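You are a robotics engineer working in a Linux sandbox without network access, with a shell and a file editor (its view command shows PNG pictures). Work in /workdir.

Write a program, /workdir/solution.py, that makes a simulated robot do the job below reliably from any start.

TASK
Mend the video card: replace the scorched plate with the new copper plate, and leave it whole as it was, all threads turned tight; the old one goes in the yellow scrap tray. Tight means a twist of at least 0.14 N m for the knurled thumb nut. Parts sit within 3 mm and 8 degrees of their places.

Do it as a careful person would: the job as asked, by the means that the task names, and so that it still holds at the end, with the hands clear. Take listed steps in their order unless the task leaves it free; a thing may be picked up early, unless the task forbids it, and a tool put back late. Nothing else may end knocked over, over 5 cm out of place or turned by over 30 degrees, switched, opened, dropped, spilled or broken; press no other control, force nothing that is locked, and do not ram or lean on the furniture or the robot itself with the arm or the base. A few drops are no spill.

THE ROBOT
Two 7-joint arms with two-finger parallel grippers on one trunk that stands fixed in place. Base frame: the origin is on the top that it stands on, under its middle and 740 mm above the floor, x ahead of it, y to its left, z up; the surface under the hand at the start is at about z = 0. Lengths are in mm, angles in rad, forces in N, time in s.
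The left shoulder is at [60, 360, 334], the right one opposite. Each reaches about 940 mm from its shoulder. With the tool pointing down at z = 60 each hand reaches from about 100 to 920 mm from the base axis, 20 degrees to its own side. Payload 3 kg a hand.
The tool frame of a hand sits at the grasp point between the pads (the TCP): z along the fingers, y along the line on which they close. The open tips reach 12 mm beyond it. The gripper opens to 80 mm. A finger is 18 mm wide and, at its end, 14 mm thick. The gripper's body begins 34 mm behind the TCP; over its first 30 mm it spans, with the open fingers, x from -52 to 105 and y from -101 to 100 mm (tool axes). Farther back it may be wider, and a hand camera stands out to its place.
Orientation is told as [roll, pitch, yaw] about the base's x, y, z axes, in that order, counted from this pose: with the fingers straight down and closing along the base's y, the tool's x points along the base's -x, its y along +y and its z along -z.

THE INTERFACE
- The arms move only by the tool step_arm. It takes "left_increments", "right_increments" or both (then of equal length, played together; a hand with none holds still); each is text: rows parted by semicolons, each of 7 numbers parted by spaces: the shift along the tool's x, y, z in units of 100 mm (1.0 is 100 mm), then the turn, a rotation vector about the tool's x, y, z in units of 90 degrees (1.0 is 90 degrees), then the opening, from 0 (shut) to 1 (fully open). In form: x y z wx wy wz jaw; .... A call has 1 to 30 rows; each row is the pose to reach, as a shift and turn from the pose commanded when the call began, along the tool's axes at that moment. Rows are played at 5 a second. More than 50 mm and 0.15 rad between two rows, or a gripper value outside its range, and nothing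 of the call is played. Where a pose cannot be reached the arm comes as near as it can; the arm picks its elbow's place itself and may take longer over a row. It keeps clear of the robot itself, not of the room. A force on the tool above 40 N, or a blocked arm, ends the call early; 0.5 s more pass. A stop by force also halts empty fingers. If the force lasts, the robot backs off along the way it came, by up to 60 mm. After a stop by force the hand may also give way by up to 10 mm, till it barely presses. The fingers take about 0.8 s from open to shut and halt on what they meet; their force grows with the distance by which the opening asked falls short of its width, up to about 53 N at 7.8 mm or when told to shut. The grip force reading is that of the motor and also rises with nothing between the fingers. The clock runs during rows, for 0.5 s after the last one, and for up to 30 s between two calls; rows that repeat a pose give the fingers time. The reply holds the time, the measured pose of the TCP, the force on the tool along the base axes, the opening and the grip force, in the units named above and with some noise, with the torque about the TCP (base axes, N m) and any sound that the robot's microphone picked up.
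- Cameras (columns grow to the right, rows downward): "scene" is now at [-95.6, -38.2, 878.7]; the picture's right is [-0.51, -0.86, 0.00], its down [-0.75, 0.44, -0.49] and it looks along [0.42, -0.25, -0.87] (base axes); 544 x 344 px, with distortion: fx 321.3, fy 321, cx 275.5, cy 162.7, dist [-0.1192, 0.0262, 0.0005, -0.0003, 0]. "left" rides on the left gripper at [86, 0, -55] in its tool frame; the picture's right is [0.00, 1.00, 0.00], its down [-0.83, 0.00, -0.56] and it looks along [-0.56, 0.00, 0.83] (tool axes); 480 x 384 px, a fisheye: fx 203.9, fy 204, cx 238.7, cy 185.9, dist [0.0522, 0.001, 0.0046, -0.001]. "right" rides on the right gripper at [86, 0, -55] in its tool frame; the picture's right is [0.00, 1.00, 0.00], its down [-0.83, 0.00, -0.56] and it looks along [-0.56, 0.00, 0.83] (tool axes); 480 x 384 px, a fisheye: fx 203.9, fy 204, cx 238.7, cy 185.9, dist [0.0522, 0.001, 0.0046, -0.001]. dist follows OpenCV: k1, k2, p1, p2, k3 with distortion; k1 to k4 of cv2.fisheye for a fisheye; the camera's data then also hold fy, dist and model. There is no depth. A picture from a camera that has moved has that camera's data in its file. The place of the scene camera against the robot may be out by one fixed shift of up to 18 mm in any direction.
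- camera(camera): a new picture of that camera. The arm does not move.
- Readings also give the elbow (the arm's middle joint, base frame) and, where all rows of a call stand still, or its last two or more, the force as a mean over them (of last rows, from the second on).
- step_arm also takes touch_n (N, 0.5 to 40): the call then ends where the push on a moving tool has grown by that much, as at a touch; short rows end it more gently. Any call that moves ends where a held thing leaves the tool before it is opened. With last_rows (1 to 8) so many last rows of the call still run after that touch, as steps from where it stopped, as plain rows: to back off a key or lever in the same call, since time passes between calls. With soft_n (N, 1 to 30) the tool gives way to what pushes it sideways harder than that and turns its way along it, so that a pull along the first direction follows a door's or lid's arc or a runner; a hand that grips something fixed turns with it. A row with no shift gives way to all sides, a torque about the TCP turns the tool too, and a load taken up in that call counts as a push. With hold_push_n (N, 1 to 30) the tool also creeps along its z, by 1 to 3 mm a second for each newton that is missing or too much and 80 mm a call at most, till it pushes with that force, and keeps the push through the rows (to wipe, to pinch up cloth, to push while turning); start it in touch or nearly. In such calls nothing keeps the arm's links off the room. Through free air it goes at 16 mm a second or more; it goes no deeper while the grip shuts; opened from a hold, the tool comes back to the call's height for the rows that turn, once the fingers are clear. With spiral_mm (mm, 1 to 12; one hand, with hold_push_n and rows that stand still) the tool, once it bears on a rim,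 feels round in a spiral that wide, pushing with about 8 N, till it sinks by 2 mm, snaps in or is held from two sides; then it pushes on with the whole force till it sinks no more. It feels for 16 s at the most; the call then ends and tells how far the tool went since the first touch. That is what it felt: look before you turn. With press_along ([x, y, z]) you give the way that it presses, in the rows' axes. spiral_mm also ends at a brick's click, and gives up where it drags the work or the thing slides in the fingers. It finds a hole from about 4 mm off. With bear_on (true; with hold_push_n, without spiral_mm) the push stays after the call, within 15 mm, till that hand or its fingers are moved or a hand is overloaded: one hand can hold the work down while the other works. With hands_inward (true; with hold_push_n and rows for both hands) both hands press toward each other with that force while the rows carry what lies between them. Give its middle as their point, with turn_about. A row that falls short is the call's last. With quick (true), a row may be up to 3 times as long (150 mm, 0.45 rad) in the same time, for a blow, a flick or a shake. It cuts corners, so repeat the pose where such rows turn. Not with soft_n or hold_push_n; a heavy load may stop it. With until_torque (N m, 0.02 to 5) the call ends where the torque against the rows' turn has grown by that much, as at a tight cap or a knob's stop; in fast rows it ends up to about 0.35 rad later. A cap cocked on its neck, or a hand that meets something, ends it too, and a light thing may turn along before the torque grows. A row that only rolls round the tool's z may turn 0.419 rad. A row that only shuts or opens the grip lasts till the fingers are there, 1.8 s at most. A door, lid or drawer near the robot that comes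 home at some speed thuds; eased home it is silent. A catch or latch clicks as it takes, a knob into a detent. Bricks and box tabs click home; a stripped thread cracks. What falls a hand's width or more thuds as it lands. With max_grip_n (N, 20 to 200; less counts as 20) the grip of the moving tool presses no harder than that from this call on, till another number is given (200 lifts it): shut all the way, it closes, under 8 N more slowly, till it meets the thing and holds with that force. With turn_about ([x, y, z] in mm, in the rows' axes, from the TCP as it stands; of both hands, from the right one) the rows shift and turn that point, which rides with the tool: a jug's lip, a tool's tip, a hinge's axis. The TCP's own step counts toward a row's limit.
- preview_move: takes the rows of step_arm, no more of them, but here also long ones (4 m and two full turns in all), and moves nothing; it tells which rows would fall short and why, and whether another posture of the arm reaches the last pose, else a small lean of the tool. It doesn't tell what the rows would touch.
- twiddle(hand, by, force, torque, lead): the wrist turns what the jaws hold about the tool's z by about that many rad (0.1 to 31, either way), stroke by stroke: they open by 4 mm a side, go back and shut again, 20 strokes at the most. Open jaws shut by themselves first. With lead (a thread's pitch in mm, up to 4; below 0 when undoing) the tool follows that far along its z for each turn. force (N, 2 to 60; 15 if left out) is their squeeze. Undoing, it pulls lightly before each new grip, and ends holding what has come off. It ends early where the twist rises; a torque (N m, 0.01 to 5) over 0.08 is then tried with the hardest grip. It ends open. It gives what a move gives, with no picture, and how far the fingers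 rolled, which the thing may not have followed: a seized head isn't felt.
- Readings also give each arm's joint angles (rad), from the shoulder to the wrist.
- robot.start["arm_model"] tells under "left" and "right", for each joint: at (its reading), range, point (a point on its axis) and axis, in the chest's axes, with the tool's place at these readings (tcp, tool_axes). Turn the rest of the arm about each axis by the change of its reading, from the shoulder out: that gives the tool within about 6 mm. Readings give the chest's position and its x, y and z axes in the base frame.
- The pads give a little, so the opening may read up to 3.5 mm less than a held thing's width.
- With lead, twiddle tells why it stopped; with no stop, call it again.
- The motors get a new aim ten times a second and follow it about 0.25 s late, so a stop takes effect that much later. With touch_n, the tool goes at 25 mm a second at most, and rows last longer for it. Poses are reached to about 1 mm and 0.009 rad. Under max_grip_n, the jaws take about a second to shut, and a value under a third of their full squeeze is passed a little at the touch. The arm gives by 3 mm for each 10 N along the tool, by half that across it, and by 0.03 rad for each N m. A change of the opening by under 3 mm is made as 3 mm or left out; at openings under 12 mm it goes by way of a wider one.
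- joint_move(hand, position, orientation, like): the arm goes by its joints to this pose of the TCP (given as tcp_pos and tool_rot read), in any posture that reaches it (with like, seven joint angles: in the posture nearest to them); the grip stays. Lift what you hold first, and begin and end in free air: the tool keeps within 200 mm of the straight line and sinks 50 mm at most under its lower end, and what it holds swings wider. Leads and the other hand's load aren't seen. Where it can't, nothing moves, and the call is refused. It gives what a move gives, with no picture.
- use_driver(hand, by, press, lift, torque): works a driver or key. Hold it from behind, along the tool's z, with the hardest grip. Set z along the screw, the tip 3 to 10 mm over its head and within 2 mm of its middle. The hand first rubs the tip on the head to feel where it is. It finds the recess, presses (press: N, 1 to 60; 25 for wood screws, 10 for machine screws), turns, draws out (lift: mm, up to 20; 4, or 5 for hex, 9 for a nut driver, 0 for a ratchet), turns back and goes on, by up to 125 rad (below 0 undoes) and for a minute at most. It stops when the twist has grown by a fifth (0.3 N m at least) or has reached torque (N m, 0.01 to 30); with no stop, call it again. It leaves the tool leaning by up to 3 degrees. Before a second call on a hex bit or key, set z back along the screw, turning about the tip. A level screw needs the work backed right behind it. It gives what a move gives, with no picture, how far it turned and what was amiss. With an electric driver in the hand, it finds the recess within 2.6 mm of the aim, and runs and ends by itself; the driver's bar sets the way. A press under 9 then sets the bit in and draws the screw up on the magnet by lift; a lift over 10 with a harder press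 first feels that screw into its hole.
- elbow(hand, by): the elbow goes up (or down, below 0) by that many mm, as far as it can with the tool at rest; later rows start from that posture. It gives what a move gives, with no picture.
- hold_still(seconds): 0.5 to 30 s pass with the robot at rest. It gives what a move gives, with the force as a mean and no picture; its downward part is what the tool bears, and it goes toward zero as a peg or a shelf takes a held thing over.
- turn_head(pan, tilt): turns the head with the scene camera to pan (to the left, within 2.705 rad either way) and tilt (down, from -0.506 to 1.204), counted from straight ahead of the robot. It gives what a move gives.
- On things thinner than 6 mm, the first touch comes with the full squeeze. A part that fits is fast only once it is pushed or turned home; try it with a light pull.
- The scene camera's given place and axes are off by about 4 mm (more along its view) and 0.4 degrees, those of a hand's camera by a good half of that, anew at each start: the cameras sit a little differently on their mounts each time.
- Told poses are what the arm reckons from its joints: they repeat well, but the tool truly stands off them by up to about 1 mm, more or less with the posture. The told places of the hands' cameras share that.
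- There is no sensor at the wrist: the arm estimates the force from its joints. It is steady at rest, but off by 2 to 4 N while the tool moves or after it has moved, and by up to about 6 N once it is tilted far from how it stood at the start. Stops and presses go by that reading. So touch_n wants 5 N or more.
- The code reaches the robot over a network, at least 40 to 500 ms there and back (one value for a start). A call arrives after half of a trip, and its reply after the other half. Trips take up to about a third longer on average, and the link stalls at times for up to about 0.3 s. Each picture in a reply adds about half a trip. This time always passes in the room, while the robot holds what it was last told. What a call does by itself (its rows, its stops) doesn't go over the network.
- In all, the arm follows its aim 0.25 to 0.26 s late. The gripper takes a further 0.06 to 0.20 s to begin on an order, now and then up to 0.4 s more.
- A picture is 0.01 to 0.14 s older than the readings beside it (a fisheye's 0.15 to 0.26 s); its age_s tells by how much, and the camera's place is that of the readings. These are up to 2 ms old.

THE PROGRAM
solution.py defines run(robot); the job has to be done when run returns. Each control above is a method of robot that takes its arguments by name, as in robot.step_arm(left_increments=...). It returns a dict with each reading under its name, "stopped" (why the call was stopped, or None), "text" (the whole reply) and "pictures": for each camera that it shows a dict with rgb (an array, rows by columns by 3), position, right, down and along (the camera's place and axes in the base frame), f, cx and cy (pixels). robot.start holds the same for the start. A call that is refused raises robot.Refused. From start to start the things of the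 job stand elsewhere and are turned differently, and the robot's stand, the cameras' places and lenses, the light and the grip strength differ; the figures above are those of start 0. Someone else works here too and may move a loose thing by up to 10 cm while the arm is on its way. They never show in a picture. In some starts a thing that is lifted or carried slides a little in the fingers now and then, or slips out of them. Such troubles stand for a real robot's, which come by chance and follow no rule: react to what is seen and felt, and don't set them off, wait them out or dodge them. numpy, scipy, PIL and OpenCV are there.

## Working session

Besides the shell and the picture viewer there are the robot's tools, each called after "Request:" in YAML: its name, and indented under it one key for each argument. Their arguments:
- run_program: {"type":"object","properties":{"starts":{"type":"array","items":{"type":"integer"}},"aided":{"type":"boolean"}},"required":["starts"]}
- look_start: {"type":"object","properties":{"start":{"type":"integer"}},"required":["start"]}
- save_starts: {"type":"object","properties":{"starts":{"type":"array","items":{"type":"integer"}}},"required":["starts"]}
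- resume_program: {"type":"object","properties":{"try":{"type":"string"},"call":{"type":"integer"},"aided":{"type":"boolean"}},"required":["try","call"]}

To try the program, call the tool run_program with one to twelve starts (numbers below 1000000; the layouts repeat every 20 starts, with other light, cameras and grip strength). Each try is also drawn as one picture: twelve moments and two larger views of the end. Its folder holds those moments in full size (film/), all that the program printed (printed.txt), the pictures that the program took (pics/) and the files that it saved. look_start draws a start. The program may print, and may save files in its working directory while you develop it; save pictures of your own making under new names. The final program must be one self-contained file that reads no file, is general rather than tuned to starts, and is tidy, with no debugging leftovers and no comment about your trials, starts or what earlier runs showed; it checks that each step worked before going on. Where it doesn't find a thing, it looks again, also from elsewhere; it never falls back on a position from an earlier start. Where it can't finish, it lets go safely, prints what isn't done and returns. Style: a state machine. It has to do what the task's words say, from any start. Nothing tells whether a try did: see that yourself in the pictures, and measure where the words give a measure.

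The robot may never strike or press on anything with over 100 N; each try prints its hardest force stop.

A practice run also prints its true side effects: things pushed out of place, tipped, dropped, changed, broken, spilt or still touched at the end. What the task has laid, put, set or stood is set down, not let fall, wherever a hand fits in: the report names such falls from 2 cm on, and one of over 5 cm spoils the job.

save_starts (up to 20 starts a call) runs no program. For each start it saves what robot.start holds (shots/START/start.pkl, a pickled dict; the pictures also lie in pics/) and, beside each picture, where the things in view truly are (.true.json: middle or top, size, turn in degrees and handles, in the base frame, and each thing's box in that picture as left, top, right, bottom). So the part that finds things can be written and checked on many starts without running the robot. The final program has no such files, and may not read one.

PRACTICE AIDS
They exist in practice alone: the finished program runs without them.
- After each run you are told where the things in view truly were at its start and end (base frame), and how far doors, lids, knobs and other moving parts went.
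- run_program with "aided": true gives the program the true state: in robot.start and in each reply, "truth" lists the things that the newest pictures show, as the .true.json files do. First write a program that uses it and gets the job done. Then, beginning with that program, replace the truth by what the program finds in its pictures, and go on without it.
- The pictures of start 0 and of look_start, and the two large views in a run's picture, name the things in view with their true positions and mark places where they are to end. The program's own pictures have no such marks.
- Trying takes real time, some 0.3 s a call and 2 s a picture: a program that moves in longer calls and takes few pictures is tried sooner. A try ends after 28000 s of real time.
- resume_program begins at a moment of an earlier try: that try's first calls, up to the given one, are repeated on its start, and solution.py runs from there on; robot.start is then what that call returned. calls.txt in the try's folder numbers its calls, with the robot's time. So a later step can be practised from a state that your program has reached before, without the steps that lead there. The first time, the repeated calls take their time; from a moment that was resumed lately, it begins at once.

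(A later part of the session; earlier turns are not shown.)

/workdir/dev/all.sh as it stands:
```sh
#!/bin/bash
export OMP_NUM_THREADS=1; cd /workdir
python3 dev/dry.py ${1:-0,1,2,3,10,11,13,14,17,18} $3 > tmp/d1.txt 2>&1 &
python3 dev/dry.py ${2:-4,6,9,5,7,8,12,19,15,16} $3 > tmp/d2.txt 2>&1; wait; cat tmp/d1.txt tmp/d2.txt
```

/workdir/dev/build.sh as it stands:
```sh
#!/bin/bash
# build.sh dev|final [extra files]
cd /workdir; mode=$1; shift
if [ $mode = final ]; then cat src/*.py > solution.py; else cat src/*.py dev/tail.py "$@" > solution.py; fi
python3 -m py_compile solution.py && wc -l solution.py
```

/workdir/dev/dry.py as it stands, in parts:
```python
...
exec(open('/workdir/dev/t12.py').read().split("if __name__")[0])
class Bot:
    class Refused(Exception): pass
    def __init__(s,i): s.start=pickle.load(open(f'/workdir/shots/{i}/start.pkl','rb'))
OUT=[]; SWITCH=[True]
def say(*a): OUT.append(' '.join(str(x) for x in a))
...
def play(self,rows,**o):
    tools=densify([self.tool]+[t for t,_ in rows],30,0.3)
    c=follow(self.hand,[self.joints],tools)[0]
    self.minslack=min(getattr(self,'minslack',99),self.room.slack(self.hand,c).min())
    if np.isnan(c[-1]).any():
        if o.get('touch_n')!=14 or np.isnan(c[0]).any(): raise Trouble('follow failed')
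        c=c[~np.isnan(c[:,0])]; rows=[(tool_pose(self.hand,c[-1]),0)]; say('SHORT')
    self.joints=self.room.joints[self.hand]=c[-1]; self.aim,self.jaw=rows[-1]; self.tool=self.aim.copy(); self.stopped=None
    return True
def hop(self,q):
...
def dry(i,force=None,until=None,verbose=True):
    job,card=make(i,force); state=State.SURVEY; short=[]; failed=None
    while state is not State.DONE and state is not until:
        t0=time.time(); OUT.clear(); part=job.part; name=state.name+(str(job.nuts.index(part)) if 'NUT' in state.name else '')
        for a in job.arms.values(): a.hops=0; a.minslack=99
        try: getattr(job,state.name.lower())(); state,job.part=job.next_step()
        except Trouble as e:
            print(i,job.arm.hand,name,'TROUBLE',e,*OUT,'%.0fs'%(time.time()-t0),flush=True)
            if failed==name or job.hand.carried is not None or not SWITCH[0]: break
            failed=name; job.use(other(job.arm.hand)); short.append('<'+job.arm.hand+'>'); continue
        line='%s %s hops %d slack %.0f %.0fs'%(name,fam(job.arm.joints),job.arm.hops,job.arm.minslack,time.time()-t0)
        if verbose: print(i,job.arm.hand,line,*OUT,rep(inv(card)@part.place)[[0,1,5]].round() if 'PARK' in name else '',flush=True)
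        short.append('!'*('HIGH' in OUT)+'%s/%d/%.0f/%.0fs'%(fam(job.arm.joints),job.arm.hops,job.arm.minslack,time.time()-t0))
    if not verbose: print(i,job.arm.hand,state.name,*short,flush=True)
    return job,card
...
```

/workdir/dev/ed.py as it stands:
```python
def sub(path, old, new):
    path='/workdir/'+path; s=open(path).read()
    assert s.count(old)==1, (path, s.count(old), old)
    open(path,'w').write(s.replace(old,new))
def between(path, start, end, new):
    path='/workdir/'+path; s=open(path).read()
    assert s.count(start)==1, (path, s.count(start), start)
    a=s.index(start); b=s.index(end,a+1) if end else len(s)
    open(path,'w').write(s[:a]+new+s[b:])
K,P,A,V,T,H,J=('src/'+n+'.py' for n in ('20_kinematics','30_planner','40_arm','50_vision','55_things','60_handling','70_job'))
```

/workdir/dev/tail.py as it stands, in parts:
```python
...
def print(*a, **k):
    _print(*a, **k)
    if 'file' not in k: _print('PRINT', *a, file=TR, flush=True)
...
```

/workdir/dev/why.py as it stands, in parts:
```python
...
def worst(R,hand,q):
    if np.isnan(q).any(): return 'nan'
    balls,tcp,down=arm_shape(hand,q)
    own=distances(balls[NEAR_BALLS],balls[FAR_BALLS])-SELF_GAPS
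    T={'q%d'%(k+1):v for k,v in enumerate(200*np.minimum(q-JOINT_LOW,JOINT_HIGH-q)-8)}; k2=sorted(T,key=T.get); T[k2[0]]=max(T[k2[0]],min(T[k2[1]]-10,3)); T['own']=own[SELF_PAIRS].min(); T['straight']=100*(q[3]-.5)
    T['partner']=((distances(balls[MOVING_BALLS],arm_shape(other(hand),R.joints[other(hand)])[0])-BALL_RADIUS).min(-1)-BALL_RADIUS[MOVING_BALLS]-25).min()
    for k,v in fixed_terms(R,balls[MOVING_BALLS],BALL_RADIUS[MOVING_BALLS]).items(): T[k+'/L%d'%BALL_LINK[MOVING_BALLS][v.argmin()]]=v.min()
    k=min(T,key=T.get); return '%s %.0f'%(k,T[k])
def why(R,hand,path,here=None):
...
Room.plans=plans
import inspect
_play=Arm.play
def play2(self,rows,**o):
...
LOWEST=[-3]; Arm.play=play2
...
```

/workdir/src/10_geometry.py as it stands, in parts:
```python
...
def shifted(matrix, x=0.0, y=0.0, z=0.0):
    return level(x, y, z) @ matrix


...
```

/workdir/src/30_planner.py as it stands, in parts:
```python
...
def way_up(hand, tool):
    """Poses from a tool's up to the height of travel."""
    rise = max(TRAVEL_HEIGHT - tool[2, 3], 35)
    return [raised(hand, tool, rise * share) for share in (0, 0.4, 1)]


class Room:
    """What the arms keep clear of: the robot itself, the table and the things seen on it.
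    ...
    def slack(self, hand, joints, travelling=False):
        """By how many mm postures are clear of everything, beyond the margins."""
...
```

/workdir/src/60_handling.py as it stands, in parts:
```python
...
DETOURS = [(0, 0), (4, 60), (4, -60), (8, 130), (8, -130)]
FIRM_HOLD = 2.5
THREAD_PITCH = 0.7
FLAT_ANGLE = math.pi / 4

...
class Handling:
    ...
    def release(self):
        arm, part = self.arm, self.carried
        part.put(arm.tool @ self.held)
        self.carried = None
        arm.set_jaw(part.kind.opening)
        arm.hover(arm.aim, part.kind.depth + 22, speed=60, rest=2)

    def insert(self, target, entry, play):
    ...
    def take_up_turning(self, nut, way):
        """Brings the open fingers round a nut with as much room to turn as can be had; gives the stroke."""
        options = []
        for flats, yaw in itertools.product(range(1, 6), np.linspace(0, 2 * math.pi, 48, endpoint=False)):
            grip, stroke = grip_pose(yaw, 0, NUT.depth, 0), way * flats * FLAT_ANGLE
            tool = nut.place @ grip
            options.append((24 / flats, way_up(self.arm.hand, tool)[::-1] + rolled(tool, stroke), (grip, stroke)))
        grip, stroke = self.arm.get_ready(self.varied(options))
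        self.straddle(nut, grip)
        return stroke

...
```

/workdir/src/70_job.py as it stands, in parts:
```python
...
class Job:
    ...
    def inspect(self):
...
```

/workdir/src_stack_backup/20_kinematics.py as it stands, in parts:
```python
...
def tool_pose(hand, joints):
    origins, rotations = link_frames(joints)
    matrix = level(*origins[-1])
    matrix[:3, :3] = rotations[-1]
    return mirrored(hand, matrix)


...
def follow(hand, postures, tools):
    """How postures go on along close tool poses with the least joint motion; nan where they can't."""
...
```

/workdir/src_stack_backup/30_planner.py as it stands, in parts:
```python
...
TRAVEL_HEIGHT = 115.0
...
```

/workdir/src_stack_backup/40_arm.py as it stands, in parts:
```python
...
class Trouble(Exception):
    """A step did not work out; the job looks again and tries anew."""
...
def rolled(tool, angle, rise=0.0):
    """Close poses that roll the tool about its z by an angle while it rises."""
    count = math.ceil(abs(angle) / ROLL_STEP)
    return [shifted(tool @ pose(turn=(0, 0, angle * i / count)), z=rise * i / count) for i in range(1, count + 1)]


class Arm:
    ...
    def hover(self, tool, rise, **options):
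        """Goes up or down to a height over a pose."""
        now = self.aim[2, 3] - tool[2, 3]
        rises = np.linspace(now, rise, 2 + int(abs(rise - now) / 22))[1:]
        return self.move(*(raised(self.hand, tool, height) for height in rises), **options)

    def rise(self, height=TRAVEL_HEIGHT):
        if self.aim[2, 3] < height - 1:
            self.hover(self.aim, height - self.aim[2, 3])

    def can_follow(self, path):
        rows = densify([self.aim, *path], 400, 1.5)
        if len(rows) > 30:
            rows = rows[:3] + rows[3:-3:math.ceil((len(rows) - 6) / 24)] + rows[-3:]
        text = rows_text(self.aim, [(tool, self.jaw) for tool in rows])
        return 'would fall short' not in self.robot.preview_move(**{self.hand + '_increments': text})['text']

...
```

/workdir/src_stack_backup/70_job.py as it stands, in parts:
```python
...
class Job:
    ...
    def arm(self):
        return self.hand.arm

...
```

```bash
cd /workdir; cat > tmp/e1.py <<'EOF'
exec(open('/workdir/dev/ed.py').read())
sub(H,"        arm.hover(arm.aim, part.kind.depth + 22, speed=60, rest=2)\n","        arm.rise(speed=70, rest=2)\n")
between(A,"    def rise(self","    def can_follow(",'''    def rise(self, height=TRAVEL_HEIGHT, **options):
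        if self.aim[2, 3] < height - 1:
            self.hover(self.aim, height - self.aim[2, 3], **options)

''')
sub('dev/dry.py',"raise Trouble('follow failed')","raise Trouble('follow failed '+str([f.function for f in inspect.stack()[1:6]])+str(np.isnan(c[:,0]).argmax())+'/%d'%len(c)+str(tools[np.isnan(c[:,0]).argmax()][:3,3])+str(c[np.isnan(c[:,0]).argmax()-1]))")
sub('dev/dry.py',"class Bot:","import inspect\nclass Bot:")
EOF
python3 tmp/e1.py; time dev/all.sh
```

```text
0 right PARK_NUT1 TROUBLE follow failed ['move', 'hover', 'rise', 'get_ready', 'bring']1/2[ 245. -194.  115.][-0.47  0.53  1.48  2.84  1.96 -0.58 -3.65] 2s
0 right PARK_NUT F-/20/8/1s F-/3/-3/1s F-/0/-3/9s F+/12/-8/5s
1 right PARK_NUT1 TROUBLE follow failed ['move', 'hover', 'rise', 'get_ready', 'bring']1/2[ 245. -194.  115.][-0.47  0.53  1.48  2.84  1.96 -0.58 -3.65] 1s
1 right PARK_NUT F-/20/8/10s F-/3/-3/1s F-/0/-3/7s F+/11/-8/4s
2 right PARK_NUT1 TROUBLE follow failed ['move', 'hover', 'rise', 'get_ready', 'bring']1/2[ 245. -194.  115.][-0.47  0.53  1.48  2.84  1.96 -0.58 -3.65] 1s
2 right PARK_NUT F-/19/8/1s F-/3/-3/1s F-/0/-3/7s F+/11/-8/3s
3 right PARK_NUT1 TROUBLE follow failed ['move', 'hover', 'rise', 'get_ready', 'bring']1/2[ 245. -194.  115.][-0.47  0.53  1.48  2.84  1.96 -0.58 -3.65] 1s
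3 right PARK_NUT F-/21/8/1s F-/3/-3/1s F-/0/-3/7s F+/10/-8/3s
10 right PARK_NUT1 TROUBLE follow failed ['move', 'hover', 'rise', 'get_ready', 'bring']1/2[ 245. -194.  115.][-0.47  0.53  1.48  2.84  1.96 -0.58 -3.65] 2s
10 right PARK_NUT F-/20/8/1s F-/3/-3/1s F-/0/-3/7s F+/10/-8/3s
11 right DONE F+/15/15/1s F+/5/-5/3s F+/0/0/6s F+/4/-6/1s F+/3/3/3s F+/2/-2/4s F+/4/3/2s n/5/2/3s n/2/3/2s F+/6/3/1s !F-/16/1/4s F-/4/3/5s F+/11/11/1s F+/9/9/4s F+/1/21/3s F+/5/14/0s
13 right DONE F+/17/15/1s F+/5/-5/3s F+/0/0/6s F+/4/-6/1s F+/4/3/5s !n/23/-2/2s F-/10/1/2s n/13/2/5s n/1/3/2s F-/13/1/3s !F-/21/1/2s F-/4/-1/5s F+/15/11/12s F+/10/9/4s F+/1/13/3s F+/4/16/0s
14 right DONE F+/17/15/1s F+/5/-5/4s F+/0/0/7s F+/4/-6/1s n/5/3/3s F+/5/-2/5s F+/4/3/2s n/4/2/3s n/2/3/2s !F+/7/3/1s !F-/15/1/4s F-/4/3/5s F+/11/11/1s F+/7/4/6s F+/4/5/3s F+/4/3/0s
17 right DONE F-/17/16/2s F-/2/3/3s F-/0/3/6s F-/7/3/1s F-/0/3/3s !F-/7/-2/3s F-/4/2/3s n/12/2/3s n/2/3/1s !F+/11/3/2s F+/5/1/1s F+/6/3/7s F+/3/11/1s F+/3/11/3s F+/1/20/3s F+/10/1/1s
18 right DONE F+/19/17/1s F+/4/-4/1s F+/0/-4/4s F-/18/3/4s F-/0/3/1s F-/10/5/1s F-/4/3/1s F-/12/0/1s !F-/18/1/22s F-/3/-1/1s F-/11/5/1s F+/13/5/7s F+/4/4/3s F+/3/3/4s F+/3/11/1s F+/5/8/0s
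4 left DONE F+/15/11/1s F+/1/3/4s F+/0/3/7s F+/3/3/5s F+/0/3/1s F+/4/8/5s F-/12/13/3s !n/13/15/8s F+/8/3/2s n/5/3/2s n/3/3/2s F+/4/14/2s F+/1/14/3s F+/3/11/5s F+/1/12/3s F+/8/9/1s
6 left DONE F+/15/11/1s F+/1/3/3s F+/0/1/4s F+/5/3/4s F+/0/3/1s F+/3/3/3s F-/11/14/2s n/4/8/2s n/2/3/1s n/3/3/2s n/3/3/1s F+/5/14/1s F+/1/14/3s n/5/3/4s F+/3/8/3s F+/8/8/1s
9 left DONE F+/15/11/1s F+/1/3/3s F+/0/3/3s F+/3/3/4s F+/0/3/1s F+/3/3/2s F-/13/13/3s F-/4/3/3s F-/5/3/2s F-/3/8/2s n/7/3/2s n/2/3/3s n/2/4/3s F+/4/4/5s F+/1/17/3s F+/8/9/1s
5 left DONE n/13/24/1s n/4/20/1s n/0/52/2s F+/6/3/3s F+/0/3/1s n/5/7/2s n/2/22/1s n/1/19/2s n/3/0/1s n/2/22/1s n/4/4/1s F-/5/13/1s F-/1/19/3s n/6/20/1s n/2/23/0s n/7/16/0s
7 left DONE n/13/24/1s n/4/20/1s n/0/28/3s F+/6/3/3s F+/0/3/1s F+/3/22/2s n/6/22/1s n/2/19/2s n/2/19/1s n/2/22/1s F+/5/22/2s F+/3/14/4s F+/2/17/3s n/6/18/1s n/1/42/0s n/7/19/0s
8 left DONE n/13/24/1s n/4/20/1s n/0/39/3s F+/5/3/3s F+/0/3/1s n/4/19/3s n/3/16/1s n/2/19/2s n/2/19/1s n/2/16/1s n/4/22/1s F+/3/20/1s F+/1/19/3s n/6/20/1s n/1/42/0s n/7/19/0s
12 left DONE n/13/24/1s n/4/20/1s n/0/28/3s F+/6/3/3s F+/0/3/1s F+/3/22/2s n/6/22/1s n/2/19/2s n/2/19/1s n/2/22/1s F+/5/22/2s F+/3/14/4s F+/2/17/3s n/6/18/1s n/1/42/0s n/7/19/0s
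19 right FIT_NEW_PLATE TROUBLE follow failed ['move', 'hover', 'rise', 'get_ready', 'bring']1/3[ 114.11 -131.31   94.17][ 2.86  0.17 -1.1   3.04  1.4   0.15  1.95] 2s
19 right FIT_NEW_PLATE n/12/27/1s n/5/5/4s n/3/4/3s n/4/19/1s n/0/16/0s n/3/14/1s n/2/12/1s F+/6/14/4s
15 right PARK_NUT0 TROUBLE follow failed ['set_jaw', 'release', 'set_down', 'lay_aside', 'park']0/3[ 194.71 -194.71   16.  ][nan nan nan nan nan nan nan] 5s
15 left PARK_NUT0 TROUBLE the arm found no way HIGH 0s
15 left PARK_NUT F-/23/1/2s F-/4/3/1s <left>
16 right UNDO_NUT1 TROUBLE the arm found no way 1s
16 left DONE F+/14/16/1s n/4/3/1s n/0/5/5s <left> n/6/10/1s n/0/12/0s n/1/7/2s n/2/16/1s n/2/11/5s n/3/7/2s n/2/16/1s n/2/7/1s n/1/17/1s n/1/12/1s n/2/12/1s n/1/28/3s n/4/34/0s
real	5m26.802s
user	10m14.199s
sys	0m2.230s
```

```bash
cd /workdir; cat > tmp/e1.py <<'EOF'
exec(open('/workdir/dev/ed.py').read())
sub(H,'''            tool = nut.place @ grip
            options.append((24 / flats, way_up(self.arm.hand, tool)[::-1] + rolled(tool, stroke), (grip, stroke)))
''','''            tool = nut.place @ grip
            path = way_up(self.arm.hand, tool)[::-1] + rolled(tool, stroke)
            way_off = [shifted(path[-1], z=NUT_LIFT)] if way < 0 else []
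            options.append((24 / flats, path + way_off, (grip, stroke)))
''')
sub(H,"FIRM_HOLD = 2.5\n","FIRM_HOLD = 2.5\nNUT_LIFT = 28.0\n")
between('dev/dry.py',"    if np.isnan(c[-1]).any():","    self.joints=self.room.joints[self.hand]=c[-1]",'''    if np.isnan(c[-1]).any():
        k=np.isnan(c[:,0]).argmax(); say('SHORT',[f.function for f in inspect.stack()[1:5]],'%d/%d'%(k,len(c)),tools[k][:3,3].round(),c[k-1] if k else self.joints)
        if k: self.joints=self.room.joints[self.hand]=c[k-1]; self.tool=tools[k-1]
        self.aim=self.tool.copy(); return False
''')
sub('dev/dry.py',"'!'*('HIGH' in OUT)+","'!'*('HIGH' in OUT)+'S'*any('SHORT' in o for o in OUT)+")
EOF
python3 tmp/e1.py; time dev/all.sh 0,13 19,15,16 v
```

```text
0 right SURVEY F- hops 20 slack 8 1s {'right': -1.8, 'left': -18.7} low views 4 
0 right UNDO_NUT0 TROUBLE the arm found no way 1s
0 left UNDO_NUT0 TROUBLE the arm found no way 0s
13 right SURVEY F+ hops 17 slack 15 1s {'right': -2.6, 'left': -35.8} low views 4 
13 right UNDO_NUT0 F+ hops 5 slack -5 4s stroke -3.9 
13 right PARK_NUT0 F+ hops 0 slack 0 7s [265.  -5.   0.]
13 right UNDO_NUT1 F+ hops 4 slack 2 1s stroke -2.4 
13 right PARK_NUT1 F+ hops 0 slack 2 2s [190.  -5. -30.]
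13 right PARK_COOLER n hops 21 slack -2 2s HIGH [ 220. -245.    0.]
13 right PARK_COOLER F- hops 10 slack 1 2s [-230. -110.   90.]
13 right SCRAP_OLD_PLATE n hops 13 slack 2 5s 
13 right FIT_NEW_PLATE n hops 1 slack 3 2s 
13 right SEAT_COOLER F- hops 13 slack 1 3s 
13 right SEAT_COOLER F- hops 21 slack 1 2s HIGH 
13 right SET_NUT1 F- hops 4 slack -1 5s 
13 right TIGHTEN_NUT1 F+ hops 15 slack 11 10s stroke 2.4 
13 right SET_NUT0 F+ hops 10 slack 9 4s 
13 right TIGHTEN_NUT0 F+ hops 1 slack 13 3s stroke 3.9 
13 right INSPECT F+ hops 4 slack 16 0s 
19 right SURVEY n hops 12 slack 27 1s {'right': -0.3, 'left': -1.0} low views 4 
19 right UNDO_NUT0 n hops 5 slack 5 4s stroke -3.9 
19 right PARK_NUT0 n hops 3 slack 4 3s [160. 115. 150.]
19 right UNDO_NUT1 n hops 4 slack 19 1s stroke -3.9 
19 right PARK_NUT1 n hops 0 slack 16 0s [-185. -125.  -30.]
19 right PARK_COOLER n hops 3 slack 14 1s [-215.   40.  -90.]
19 right PARK_COOLER n hops 2 slack 12 1s [-20. 145.   0.]
19 right SCRAP_OLD_PLATE F+ hops 6 slack 14 5s 
19 right FIT_NEW_PLATE n hops 8 slack -1000 2s SHORT ['move', 'hover', 'rise', 'get_ready'] 1/3 [ 114. -131.   94.] [ 2.86  0.17 -1.1   3.04  1.4   0.15  1.95] 
19 right SEAT_COOLER n hops 2 slack 12 1s 
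19 right SEAT_COOLER n hops 2 slack 14 1s 
19 right SET_NUT1 n hops 8 slack 17 1s 
19 right TIGHTEN_NUT1 n hops 1 slack 41 0s stroke 3.9 
19 right SET_NUT0 F+ hops 7 slack 13 4s 
19 right TIGHTEN_NUT0 F+ hops 1 slack 12 3s stroke 3.9 
19 right INSPECT n hops 8 slack 12 0s 
15 right SURVEY F- hops 23 slack 1 2s {'right': -3.2, 'left': -4.0} low views 3 
15 right UNDO_NUT0 F- hops 4 slack 3 1s stroke -0.8 
15 right PARK_NUT0 F- hops 0 slack -1000 6s SHORT ['set_jaw', 'release', 'set_down', 'lay_aside'] 0/3 [ 195. -195.   16.] [-2.26 -0.28  2.86  2.82 -2.25 -0.09  1.03] SHORT ['move', 'hover', 'rise', 'release'] 0/12 [ 195. -195.   26.] [-2.26 -0.28  2.86  2.82 -2.25 -0.09  1.03] [  70. -170.   60.]
15 right UNDO_NUT1 F- hops 8 slack 3 5s stroke -3.9 
15 right PARK_NUT1 F- hops 0 slack 1 3s [ 115. -305.  -90.]
15 right PARK_COOLER F- hops 7 slack 0 2s [-185.  100.    0.]
15 right PARK_COOLER F- hops 6 slack 3 5s [ 190. -230.  -30.]
15 right SCRAP_OLD_PLATE n hops 12 slack 11 6s HIGH 
15 right FIT_NEW_PLATE F+ hops 4 slack 3 3s 
15 right SEAT_COOLER TROUBLE the arm found no way HIGH 84s
15 left SEAT_COOLER TROUBLE the arm found no way HIGH 1s
16 right SURVEY F+ hops 14 slack 16 1s {'right': -1.9, 'left': -2.4} low views 4 
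16 right UNDO_NUT0 n hops 4 slack 3 1s stroke -2.4 
16 right PARK_NUT0 n hops 0 slack 5 5s [190. -80. 150.]
16 right UNDO_NUT1 TROUBLE the arm found no way 1s
16 left UNDO_NUT1 n hops 6 slack 10 1s stroke -1.6 
16 left PARK_NUT1 n hops 0 slack 12 0s [  25. -125.  -90.]
16 left PARK_COOLER n hops 1 slack 7 2s [  85. -230.  -30.]
16 left PARK_COOLER n hops 2 slack 16 1s [ 280. -170.    0.]
16 left SCRAP_OLD_PLATE n hops 2 slack 11 5s 
16 left FIT_NEW_PLATE n hops 3 slack 7 2s 
16 left SEAT_COOLER n hops 2 slack 16 1s 
16 left SEAT_COOLER n hops 2 slack 7 1s 
16 left SET_NUT1 n hops 1 slack 17 1s 
16 left TIGHTEN_NUT1 n hops 1 slack 12 1s stroke 1.6 
16 left SET_NUT0 n hops 2 slack 12 1s 
16 left TIGHTEN_NUT0 n hops 1 slack 28 3s stroke 3.9 
16 left INSPECT n hops 4 slack 34 0s 
real	3m6.991s
user	4m3.718s
sys	0m1.920s
```

```bash
cd /workdir; cat > tmp/e1.py <<'EOF'
exec(open('/workdir/dev/ed.py').read())
sub(H,"way_off = [shifted(path[-1], z=NUT_LIFT)] if way < 0 else []","way_off = way_up(self.arm.hand, shifted(path[-1], z=NUT_LIFT)) if way < 0 else []")
sub(H,"NUT_LIFT = 28.0","NUT_LIFT = 15.0")
EOF
python3 tmp/e1.py; export OMP_NUM_THREADS=1; cat > dev/t26.py <<'EOF'
exec(open("/workdir/dev/why.py").read().split("if __name__")[0])
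SWITCH[0]=False; LOWEST[0]=-99
_r=Room.route
def route(s,h,a,b,seed=0):
    t0=time.time(); r=_r(s,h,a,b,seed)
    if r is None: print('   no route',seed,a,worst(s,h,a),'%.1f'%s.slack(h,a,True),tool_pose(h,a)[:3,3],'->',b,'%.1f'%s.slack(h,b,True),tool_pose(h,b)[:3,3],'%.1fs'%(time.time()-t0),flush=True)
    return r
Room.route=route
dry(int(sys.argv[1].rstrip('lr')),{'l':'left','r':'right'}.get(sys.argv[1][-1]),verbose=True)
EOF
python3 dev/t26.py 15 > tmp/d2.txt 2>&1 & python3 dev/dry.py 0,15l,16l v; wait; cat tmp/d2.txt; python3 dev/top.py "[0,13,6,19,15,16]"
```

```text
0 right SURVEY F- hops 20 slack 8 1s {'right': -1.8, 'left': -18.7} low views 4 
0 right UNDO_NUT0 F- hops 3 slack -3 1s stroke -1.6 
0 right PARK_NUT0 F- hops 0 slack -3 8s [160. 115. -30.]
0 right UNDO_NUT1 F+ hops 12 slack 3 5s stroke -3.9 
0 right PARK_NUT1 F+ hops 0 slack 3 1s [-110. -110. -150.]
0 right PARK_COOLER F+ hops 3 slack 3 5s [-215.   -5.  -90.]
0 right PARK_COOLER F- hops 11 slack 7 3s [-35. 130.   0.]
0 right SCRAP_OLD_PLATE F- hops 5 slack 3 6s 
0 right FIT_NEW_PLATE F- hops 3 slack 6 2s 
0 right SEAT_COOLER F- hops 6 slack 7 2s 
0 right SEAT_COOLER F- hops 7 slack 3 3s 
0 right SET_NUT1 F+ hops 10 slack 10 3s 
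0 right TIGHTEN_NUT1 F+ hops 1 slack 11 4s stroke 3.9 
0 right SET_NUT0 F- hops 10 slack -3 5s 
0 right TIGHTEN_NUT0 F+ hops 12 slack 11 1s stroke 1.6 
0 right INSPECT F+ hops 8 slack 1 1s 
15 left SURVEY n hops 22 slack 6 2s {'right': -3.2, 'left': -4.0} low views 4 
15 left UNDO_NUT0 n hops 1 slack 7 1s stroke -0.8 
15 left PARK_NUT0 n hops 0 slack 17 8s [  55. -125.   90.]
15 left UNDO_NUT1 TROUBLE the arm found no way 63s
15 right UNDO_NUT1 TROUBLE the arm found no way 81s
16 left SURVEY n hops 22 slack 16 1s {'right': -1.9, 'left': -2.4} low views 4 
16 left UNDO_NUT0 n hops 3 slack 29 1s stroke -1.6 
16 left PARK_NUT0 n hops 0 slack 39 2s [ 220. -110.  150.]
16 left UNDO_NUT1 n hops 4 slack 10 1s stroke -1.6 
16 left PARK_NUT1 n hops 0 slack 12 1s [175. -65. -90.]
16 left PARK_COOLER n hops 2 slack 7 2s [ 235. -215.   30.]
16 left PARK_COOLER n hops 1 slack 16 2s [  40. -170. -150.]
16 left SCRAP_OLD_PLATE n hops 3 slack 11 6s 
16 left FIT_NEW_PLATE n hops 3 slack 7 2s 
16 left SEAT_COOLER n hops 3 slack 16 1s 
16 left SEAT_COOLER n hops 2 slack 7 1s 
16 left SET_NUT1 n hops 2 slack 17 1s 
16 left TIGHTEN_NUT1 n hops 1 slack 12 1s stroke 1.6 
16 left SET_NUT0 n hops 2 slack 12 1s 
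16 left TIGHTEN_NUT0 n hops 1 slack 28 4s stroke 3.9 
16 left INSPECT n hops 4 slack 34 0s 
15 right SURVEY F- hops 23 slack 1 2s {'right': -3.2, 'left': -4.0} low views 3 
15 right UNDO_NUT0 F- hops 4 slack 3 1s stroke -0.8 
    low ['set_jaw', 'release', 'set_down', 'lay_aside'] nan 0/3 [ 195. -195.   16.] tilt 0.00 [nan nan nan nan nan nan nan] from [-2.26 -0.28  2.86  2.82 -2.25 -0.09  1.03]
    low ['move', 'hover', 'rise', 'release'] nan 0/12 [ 195. -195.   26.] tilt 0.00 [nan nan nan nan nan nan nan] from [-2.26 -0.28  2.86  2.82 -2.25 -0.09  1.03]
15 right PARK_NUT0 F- hops 0 slack -1000 5s SHORT ['play2', 'set_jaw', 'release', 'set_down'] 0/3 [ 195. -195.   16.] [-2.26 -0.28  2.86  2.82 -2.25 -0.09  1.03] SHORT ['play2', 'move', 'hover', 'rise'] 0/12 [ 195. -195.   26.] [-2.26 -0.28  2.86  2.82 -2.25 -0.09  1.03] [  70. -170.   60.]
15 right UNDO_NUT1 F- hops 8 slack 3 5s stroke -3.9 
15 right PARK_NUT1 F- hops 0 slack 1 3s [ 115. -305.  -90.]
15 right PARK_COOLER F- hops 7 slack 0 2s [-185.  100.    0.]
15 right PARK_COOLER F- hops 6 slack 3 5s [ 190. -230.  -30.]
15 right SCRAP_OLD_PLATE n hops 12 slack 11 6s HIGH 
15 right FIT_NEW_PLATE F+ hops 4 slack 3 3s 
   no route 0 [ 0.01 -0.16  2.51  2.97  1.98 -0.41 -3.4 ] q4 6 6.3 [  25. -124.  115.] -> [-1.3  -0.48  1.77  2.59 -2.13 -0.51 -0.65] 5.5 [ 321.98 -152.28  115.  ] 5.5s
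   no route 1 [ 0.01 -0.16  2.51  2.97  1.98 -0.41 -3.4 ] q4 6 6.3 [  25. -124.  115.] -> [-1.3  -0.48  1.77  2.59 -2.13 -0.51 -0.65] 5.5 [ 321.98 -152.28  115.  ] 5.8s
   no route 2 [ 0.01 -0.16  2.51  2.97  1.98 -0.41 -3.4 ] q4 6 6.3 [  25. -124.  115.] -> [-1.3  -0.48  1.77  2.59 -2.13 -0.51 -0.65] 5.5 [ 321.98 -152.28  115.  ] 7.1s
   no route 0 [ 0.01 -0.16  2.51  2.97  1.98 -0.41 -3.4 ] q4 6 6.3 [  25. -124.  115.] -> [ 0.25  0.15  0.69  2.6   2.44 -0.34  1.31] 36.0 [ 310.39 -155.39  115.  ] 5.6s
   no route 1 [ 0.01 -0.16  2.51  2.97  1.98 -0.41 -3.4 ] q4 6 6.3 [  25. -124.  115.] -> [ 0.25  0.15  0.69  2.6   2.44 -0.34  1.31] 36.0 [ 310.39 -155.39  115.  ] 5.8s
   no route 2 [ 0.01 -0.16  2.51  2.97  1.98 -0.41 -3.4 ] q4 6 6.3 [  25. -124.  115.] -> [ 0.25  0.15  0.69  2.6   2.44 -0.34  1.31] 36.0 [ 310.39 -155.39  115.  ] 6.9s
   no route 0 [ 0.01 -0.16  2.51  2.97  1.98 -0.41 -3.4 ] q4 6 6.3 [  25. -124.  115.] -> [ 0.76  0.08  0.25  2.68  2.37 -0.27  1.47] 36.0 [ 298.8 -158.5  115. ] 5.4s
   no route 1 [ 0.01 -0.16  2.51  2.97  1.98 -0.41 -3.4 ] q4 6 6.3 [  25. -124.  115.] -> [ 0.76  0.08  0.25  2.68  2.37 -0.27  1.47] 36.0 [ 298.8 -158.5  115. ] 6.0s
   no route 2 [ 0.01 -0.16  2.51  2.97  1.98 -0.41 -3.4 ] q4 6 6.3 [  25. -124.  115.] -> [ 0.76  0.08  0.25  2.68  2.37 -0.27  1.47] 36.0 [ 298.8 -158.5  115. ] 7.1s
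   no route 0 [ 0.01 -0.16  2.51  2.97  1.98 -0.41 -3.4 ] q4 6 6.3 [  25. -124.  115.] -> [ 0.14  0.22  0.73  2.52  2.52 -0.4   1.15] 27.0 [ 321.98 -152.28  115.  ] 5.9s
   no route 1 [ 0.01 -0.16  2.51  2.97  1.98 -0.41 -3.4 ] q4 6 6.3 [  25. -124.  115.] -> [ 0.14  0.22  0.73  2.52  2.52 -0.4   1.15] 27.0 [ 321.98 -152.28  115.  ] 6.2s
   no route 2 [ 0.01 -0.16  2.51  2.97  1.98 -0.41 -3.4 ] q4 6 6.3 [  25. -124.  115.] -> [ 0.14  0.22  0.73  2.52  2.52 -0.4   1.15] 27.0 [ 321.98 -152.28  115.  ] 7.1s
   no route 0 [ 0.01 -0.16  2.51  2.97  1.98 -0.41 -3.4 ] q4 6 6.3 [  25. -124.  115.] -> [-0.94 -0.07  2.07  2.8   2.15 -0.2   1.83] 36.0 [ 287.21 -161.6   115.  ] 5.8s
   no route 1 [ 0.01 -0.16  2.51  2.97  1.98 -0.41 -3.4 ] q4 6 6.3 [  25. -124.  115.] -> [-0.94 -0.07  2.07  2.8   2.15 -0.2   1.83] 36.0 [ 287.21 -161.6   115.  ] 6.2s
   no route 2 [ 0.01 -0.16  2.51  2.97  1.98 -0.41 -3.4 ] q4 6 6.3 [  25. -124.  115.] -> [-0.94 -0.07  2.07  2.8   2.15 -0.2   1.83] 36.0 [ 287.21 -161.6   115.  ] 7.3s
15 right SEAT_COOLER TROUBLE the arm found no way HIGH 95s
```

View /workdir/tmp/m.png

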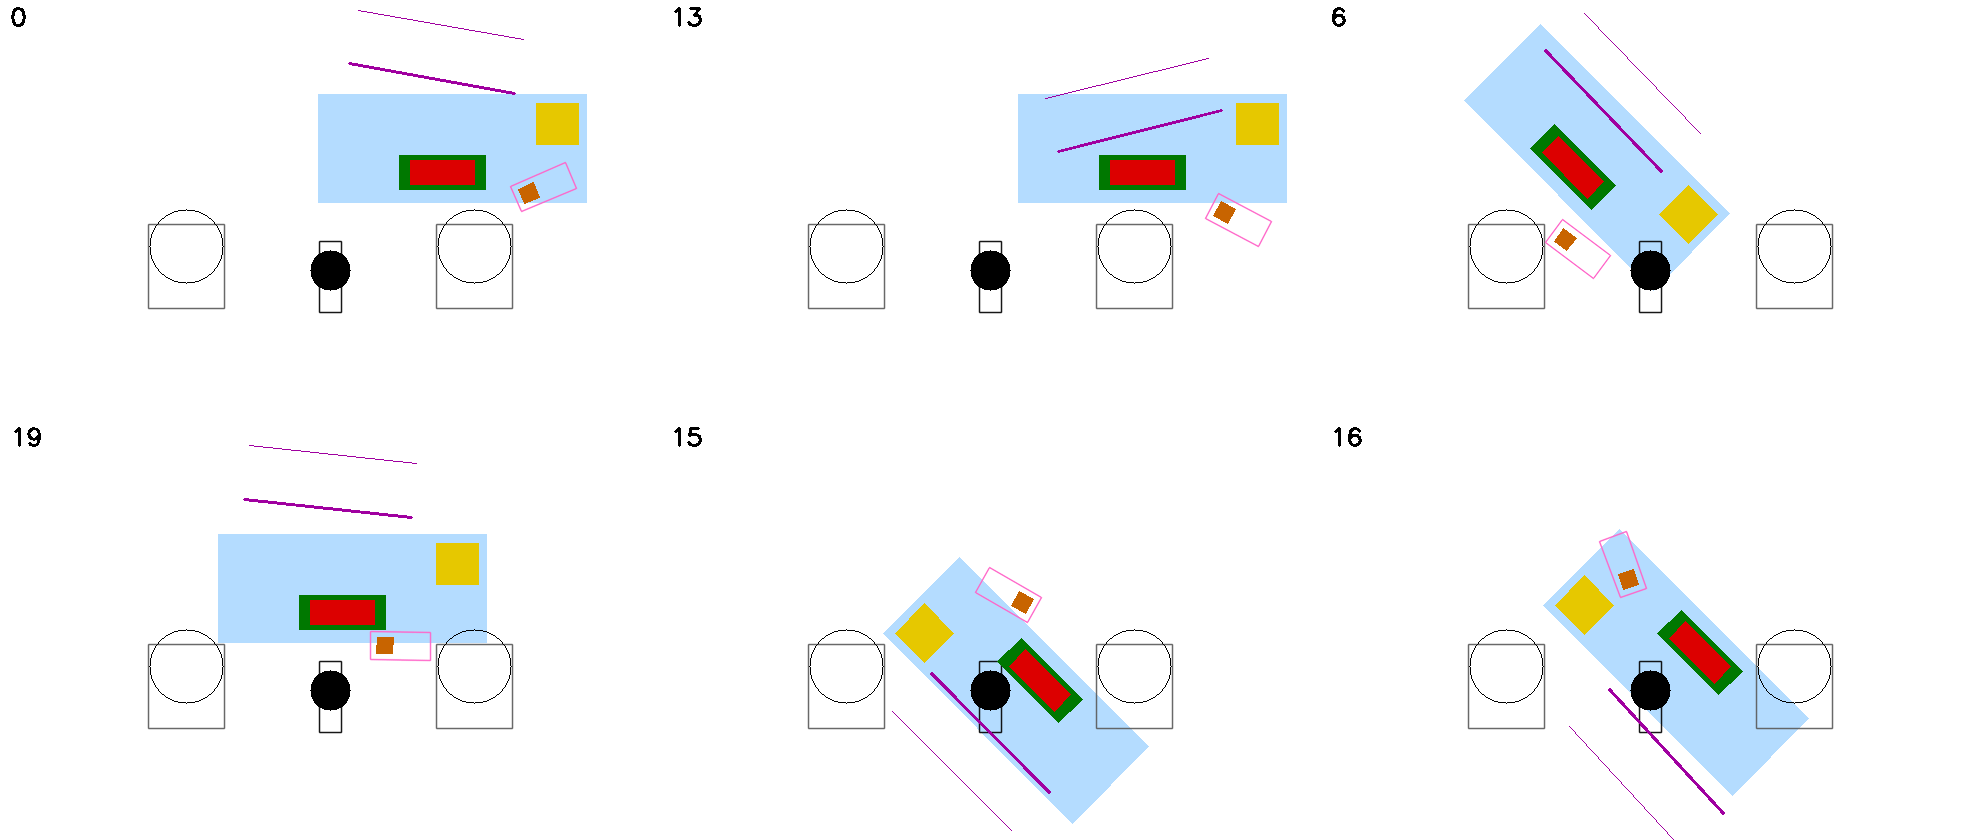

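```bash
cd /workdir; cat > tmp/e1.py <<'EOF'
exec(open('/workdir/dev/ed.py').read())
between(P,"        lifted = [follow(","        for end in (start, goal):",'''        ways = [(0, 0, 1)] + [(math.cos(yaw), math.sin(yaw), 0.3) for yaw in np.arange(8) * math.pi / 4 + seed]
        groups = [(3, follow(hand, [end], [shifted(tool, *30 * i * np.array(way)) for i in range(1, 9)])[0, 1::2])
                  for end, tool in zip((start, goal), ends) for way in ways]
''')
EOF
python3 tmp/e1.py; export OMP_NUM_THREADS=1; python3 dev/t26.py 15 | cut -c1-220 | tail -12; dev/build.sh dev
```

```text
   no route 1 [ 0.01 -0.16  2.51  2.97  1.98 -0.41 -3.4 ] q4 6 6.3 [  25. -124.  115.] -> [ 0.25  0.15  0.69  2.6   2.44 -0.34  1.31] 36.0 [ 310.39 -155.39  115.  ] 7.4s
   no route 2 [ 0.01 -0.16  2.51  2.97  1.98 -0.41 -3.4 ] q4 6 6.3 [  25. -124.  115.] -> [ 0.25  0.15  0.69  2.6   2.44 -0.34  1.31] 36.0 [ 310.39 -155.39  115.  ] 8.8s
   no route 0 [ 0.01 -0.16  2.51  2.97  1.98 -0.41 -3.4 ] q4 6 6.3 [  25. -124.  115.] -> [ 0.76  0.08  0.25  2.68  2.37 -0.27  1.47] 36.0 [ 298.8 -158.5  115. ] 6.5s
   no route 1 [ 0.01 -0.16  2.51  2.97  1.98 -0.41 -3.4 ] q4 6 6.3 [  25. -124.  115.] -> [ 0.76  0.08  0.25  2.68  2.37 -0.27  1.47] 36.0 [ 298.8 -158.5  115. ] 7.3s
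   no route 2 [ 0.01 -0.16  2.51  2.97  1.98 -0.41 -3.4 ] q4 6 6.3 [  25. -124.  115.] -> [ 0.76  0.08  0.25  2.68  2.37 -0.27  1.47] 36.0 [ 298.8 -158.5  115. ] 7.6s
   no route 0 [ 0.01 -0.16  2.51  2.97  1.98 -0.41 -3.4 ] q4 6 6.3 [  25. -124.  115.] -> [ 0.14  0.22  0.73  2.52  2.52 -0.4   1.15] 27.0 [ 321.98 -152.28  115.  ] 5.8s
   no route 1 [ 0.01 -0.16  2.51  2.97  1.98 -0.41 -3.4 ] q4 6 6.3 [  25. -124.  115.] -> [ 0.14  0.22  0.73  2.52  2.52 -0.4   1.15] 27.0 [ 321.98 -152.28  115.  ] 5.9s
   no route 2 [ 0.01 -0.16  2.51  2.97  1.98 -0.41 -3.4 ] q4 6 6.3 [  25. -124.  115.] -> [ 0.14  0.22  0.73  2.52  2.52 -0.4   1.15] 27.0 [ 321.98 -152.28  115.  ] 6.9s
   no route 0 [ 0.01 -0.16  2.51  2.97  1.98 -0.41 -3.4 ] q4 6 6.3 [  25. -124.  115.] -> [-0.94 -0.07  2.07  2.8   2.15 -0.2   1.83] 36.0 [ 287.21 -161.6   115.  ] 5.6s
   no route 1 [ 0.01 -0.16  2.51  2.97  1.98 -0.41 -3.4 ] q4 6 6.3 [  25. -124.  115.] -> [-0.94 -0.07  2.07  2.8   2.15 -0.2   1.83] 36.0 [ 287.21 -161.6   115.  ] 5.8s
   no route 2 [ 0.01 -0.16  2.51  2.97  1.98 -0.41 -3.4 ] q4 6 6.3 [  25. -124.  115.] -> [-0.94 -0.07  2.07  2.8   2.15 -0.2   1.83] 36.0 [ 287.21 -161.6   115.  ] 7.3s
15 right SEAT_COOLER TROUBLE the arm found no way HIGH 106s
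1861 solution.py
```

Request:
run_program:
  starts: [5,13,6,19]
  aided: true

```text
start 5: the program ran to its end; ended at 2370 s after 1234 calls; force stops 1, the hardest at 64 N; side effects: none; picture: runs/025_start5/film.png
truly, at the start (base frame, mm): copper plate middle [92.0, -108.0, 16.0], turned -87.0 degrees; wide heat sink middle [195.0, 70.0, 30.0], turned -90.0 degrees; card fan middle [195.0, 103.0, 42.0], turned -90.0 degrees; card fan middle [195.0, 37.0, 42.0], turned -90.0 degrees; fan shroud middle [195.0, 70.0, 37.0], turned -90.0 degrees; knurled thumb nut middle [195.0, 156.0, 64.0], turned -90.0 degrees; knurled thumb nut middle [195.0, -16.0, 64.0], turned -90.0 degrees; yellow scrap tray top [316.0, -218.0, 4.0], turned 90.0 degrees; video card leaflet middle [548.0, 99.0, 133.0], turned -81.0 degrees; yellow scrap tray middle [316.0, -218.0, 12.0], turned -90.0 degrees
truly, at the end (base frame, mm): wide heat sink middle [194.0, 70.0, 30.0], turned -90.0 degrees; card fan middle [195.0, 104.0, 42.0], turned -90.0 degrees; card fan middle [195.0, 38.0, 42.0], turned -90.0 degrees; fan shroud middle [195.0, 71.0, 38.0], turned -90.0 degrees; knurled thumb nut middle [195.0, 156.0, 64.0], turned -93.0 degrees; knurled thumb nut middle [189.0, -133.0, 12.0], turned 8.0 degrees; scorched plate middle [315.0, -217.0, 7.0], turned -90.0 degrees; yellow scrap tray top [316.0, -218.0, 4.0], turned 90.0 degrees; shortcut keypad middle [195.0, 770.0, 15.0], turned -90.0 degrees
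Trouble at "put the heat sink and the shroud back": the heat sink slid in the fingers.
Trouble at "turn the thumb nuts tight": the nut does not come tight.
Trouble at "turn the thumb nuts tight": the hand was held up at the nut.
Trouble at "put the thumb nuts back": the arm found no way.
Trouble at "put the thumb nuts back": the arm found no way.
Trouble at "put the thumb nuts back": the arm found no way.
Trouble at "put the thumb nuts back": the arm found no way.
Not done: put the thumb nuts back; turn the thumb nuts tight; check the card.
end t2369 calls 1234

start 13: the program ran to its end; ended at 456 s after 264 calls; force stops 0; side effects: none; picture: runs/025_start13/film.png
truly, at the start (base frame, mm): copper plate middle [145.0, -585.0, 16.0], turned -118.0 degrees; wide heat sink middle [245.0, -380.0, 30.0], turned -90.0 degrees; card fan middle [245.0, -347.0, 42.0], turned -90.0 degrees; card fan middle [245.0, -413.0, 42.0], turned -90.0 degrees; fan shroud middle [245.0, -380.0, 37.0], turned -90.0 degrees; knurled thumb nut middle [245.0, -294.0, 64.0], turned -90.0 degrees; knurled thumb nut middle [245.0, -466.0, 64.0], turned -90.0 degrees; yellow scrap tray top [366.0, -668.0, 4.0], turned 90.0 degrees; video card leaflet middle [442.0, -350.0, 133.0], turned -76.0 degrees; white keycap middle [339.0, 92.0, 6.0], turned -83.0 degrees; yellow keycap middle [341.0, 141.0, 6.0], turned -84.0 degrees; yellow scrap tray middle [366.0, -668.0, 12.0], turned -90.0 degrees; red keycap middle [285.0, 89.0, 6.0], turned -94.0 degrees; keypad leaflet middle [559.0, 320.0, 133.0], turned -90.0 degrees; teal keycap middle [339.0, 194.0, 6.0], turned -77.0 degrees
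truly, at the end (base frame, mm): copper plate middle [145.0, -585.0, 16.0], turned -118.0 degrees; wide heat sink middle [245.0, -380.0, 30.0], turned -90.0 degrees; card fan middle [245.0, -347.0, 42.0], turned -90.0 degrees; card fan middle [246.0, -413.0, 42.0], turned -90.0 degrees; fan shroud middle [245.0, -380.0, 37.0], turned -90.0 degrees; knurled thumb nut middle [245.0, -294.0, 64.0], turned -90.0 degrees; yellow scrap tray top [366.0, -668.0, 4.0], turned 90.0 degrees; video card leaflet middle [442.0, -350.0, 133.0], turned -76.0 degrees; plate holder middle [127.0, -620.0, 7.0], turned -118.0 degrees; red keycap middle [285.0, 89.0, 6.0], turned -94.0 degrees; green keycap middle [235.0, 90.0, 6.0], turned -4.0 degrees; white keycap middle [339.0, 92.0, 6.0], turned -83.0 degrees; yellow scrap tray middle [366.0, -668.0, 12.0], turned -90.0 degrees; orange keycap middle [287.0, 142.0, 6.0], turned -4.0 degrees; purple keycap middle [232.0, 145.0, 6.0], turned -90.0 degrees
Trouble at "undo the thumb nuts": the hand was held up at the nut.
Trouble at "undo the thumb nuts": the fingers met something at the first nut.
Trouble at "undo the thumb nuts": the arm found no way.
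Trouble at "undo the thumb nuts": the arm found no way.
Trouble at "undo the thumb nuts": the arm found no way.
Trouble at "undo the thumb nuts": the arm found no way.
Not done: undo the thumb nuts; take the thumb nuts off; take the shroud and the heat sink off; put the scorched plate in the tray; fit the copper plate; put the heat sink and the shroud back; put the thumb nuts back; turn the thumb nuts tight; check the card.
end t456 calls 264

start 6: the program ran to its end; ended at 590 s after 362 calls; force stops 0; side effects: none; picture: runs/025_start6/film.png
truly, at the start (base frame, mm): copper plate middle [77.0, 213.0, 16.0], turned -127.0 degrees; wide heat sink middle [258.0, 194.0, 30.0], turned -135.0 degrees; card fan middle [281.0, 218.0, 42.0], turned -135.0 degrees; card fan middle [235.0, 171.0, 42.0], turned -135.0 degrees; fan shroud middle [258.0, 194.0, 37.0], turned -135.0 degrees; knurled thumb nut middle [319.0, 255.0, 64.0], turned -135.0 degrees; knurled thumb nut middle [197.0, 134.0, 64.0], turned -135.0 degrees; yellow scrap tray top [140.0, -95.0, 4.0], turned 45.0 degrees; video card leaflet middle [465.0, 48.0, 133.0], turned -136.0 degrees; green keycap middle [583.0, 533.0, 6.0], turned -49.0 degrees; red keycap middle [618.0, 498.0, 6.0], turned -139.0 degrees; purple keycap middle [620.0, 574.0, 6.0], turned -135.0 degrees; orange keycap middle [657.0, 534.0, 6.0], turned -49.0 degrees; white keycap middle [659.0, 462.0, 6.0], turned -128.0 degrees; black keycap middle [659.0, 606.0, 6.0], turned -140.0 degrees; yellow keycap middle [694.0, 495.0, 6.0], turned -129.0 degrees
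truly, at the end (base frame, mm): copper plate middle [166.0, 54.0, 3.0], turned 178.0 degrees; wide heat sink middle [374.0, 489.0, 10.0], turned -104.0 degrees; card fan middle [383.0, 521.0, 22.0], turned -104.0 degrees; card fan middle [366.0, 457.0, 22.0], turned -104.0 degrees; fan shroud middle [257.0, 519.0, 15.0], turned -105.0 degrees; knurled thumb nut middle [365.0, 329.0, 12.0], turned -67.0 degrees; knurled thumb nut middle [417.0, 319.0, 12.0], turned -37.0 degrees; scorched plate middle [139.0, -92.0, 7.0], turned 0.0 degrees; yellow scrap tray top [140.0, -95.0, 4.0], turned 45.0 degrees; yellow scrap tray middle [140.0, -95.0, 12.0], turned -135.0 degrees; plate holder middle [53.0, 182.0, 7.0], turned -127.0 degrees; video card leaflet middle [465.0, 48.0, 133.0], turned -136.0 degrees
Trouble at "fit the copper plate": the copper plate is not where it was.
Trouble at "fit the copper plate": the arm found no way.
Trouble at "fit the copper plate": the copper plate slid in the fingers.
Trouble at "put things right after a trouble": the copper plate slipped out of the fingers.
Not done: fit the copper plate; put the heat sink and the shroud back; put the thumb nuts back; turn the thumb nuts tight; check the card.
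end t590 calls 362

start 19: the program ran to its end; ended at 3814 s after 2373 calls; force stops 16, the hardest at 43 N; side effects: none; picture: runs/025_start19/film.png
truly, at the start (base frame, mm): copper plate middle [113.0, -136.0, 16.0], turned -91.0 degrees; wide heat sink middle [195.0, -30.0, 30.0], turned -90.0 degrees; card fan middle [195.0, 3.0, 42.0], turned -90.0 degrees; card fan middle [195.0, -63.0, 42.0], turned -90.0 degrees; fan shroud middle [195.0, -30.0, 37.0], turned -90.0 degrees; knurled thumb nut middle [195.0, 56.0, 64.0], turned -90.0 degrees; knurled thumb nut middle [195.0, -116.0, 64.0], turned -90.0 degrees; yellow scrap tray top [316.0, -318.0, 4.0], turned 90.0 degrees; video card leaflet middle [551.0, -3.0, 133.0], turned -96.0 degrees; screen care kit leaflet middle [901.0, -40.0, 133.0], turned 90.0 degrees; yellow scrap tray middle [316.0, -318.0, 12.0], turned -90.0 degrees
truly, at the end (base frame, mm): wide heat sink middle [194.0, -29.0, 30.0], turned -90.0 degrees; card fan middle [194.0, 4.0, 42.0], turned -90.0 degrees; card fan middle [194.0, -62.0, 42.0], turned -90.0 degrees; fan shroud middle [195.0, -30.0, 38.0], turned -90.0 degrees; knurled thumb nut middle [195.0, 56.0, 64.0], turned -138.0 degrees; knurled thumb nut middle [308.0, -189.0, 12.0], turned 5.0 degrees; scorched plate middle [316.0, -318.0, 7.0], turned -90.0 degrees; yellow scrap tray top [316.0, -318.0, 4.0], turned 90.0 degrees; shortcut keypad middle [195.0, 670.0, 15.0], turned -90.0 degrees
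Trouble at "put the scorched plate in the tray": the scorched plate does not come away.
Trouble at "turn the thumb nuts tight": the nut does not come tight.
Trouble at "turn the thumb nuts tight": the hand was held up at the nut.
Trouble at "turn the thumb nuts tight": the fingers missed the nut.
Trouble at "turn the thumb nuts tight": the hand was held up at the nut.
Not done: turn the thumb nuts tight; check the card.
end t3814 calls 2373
```

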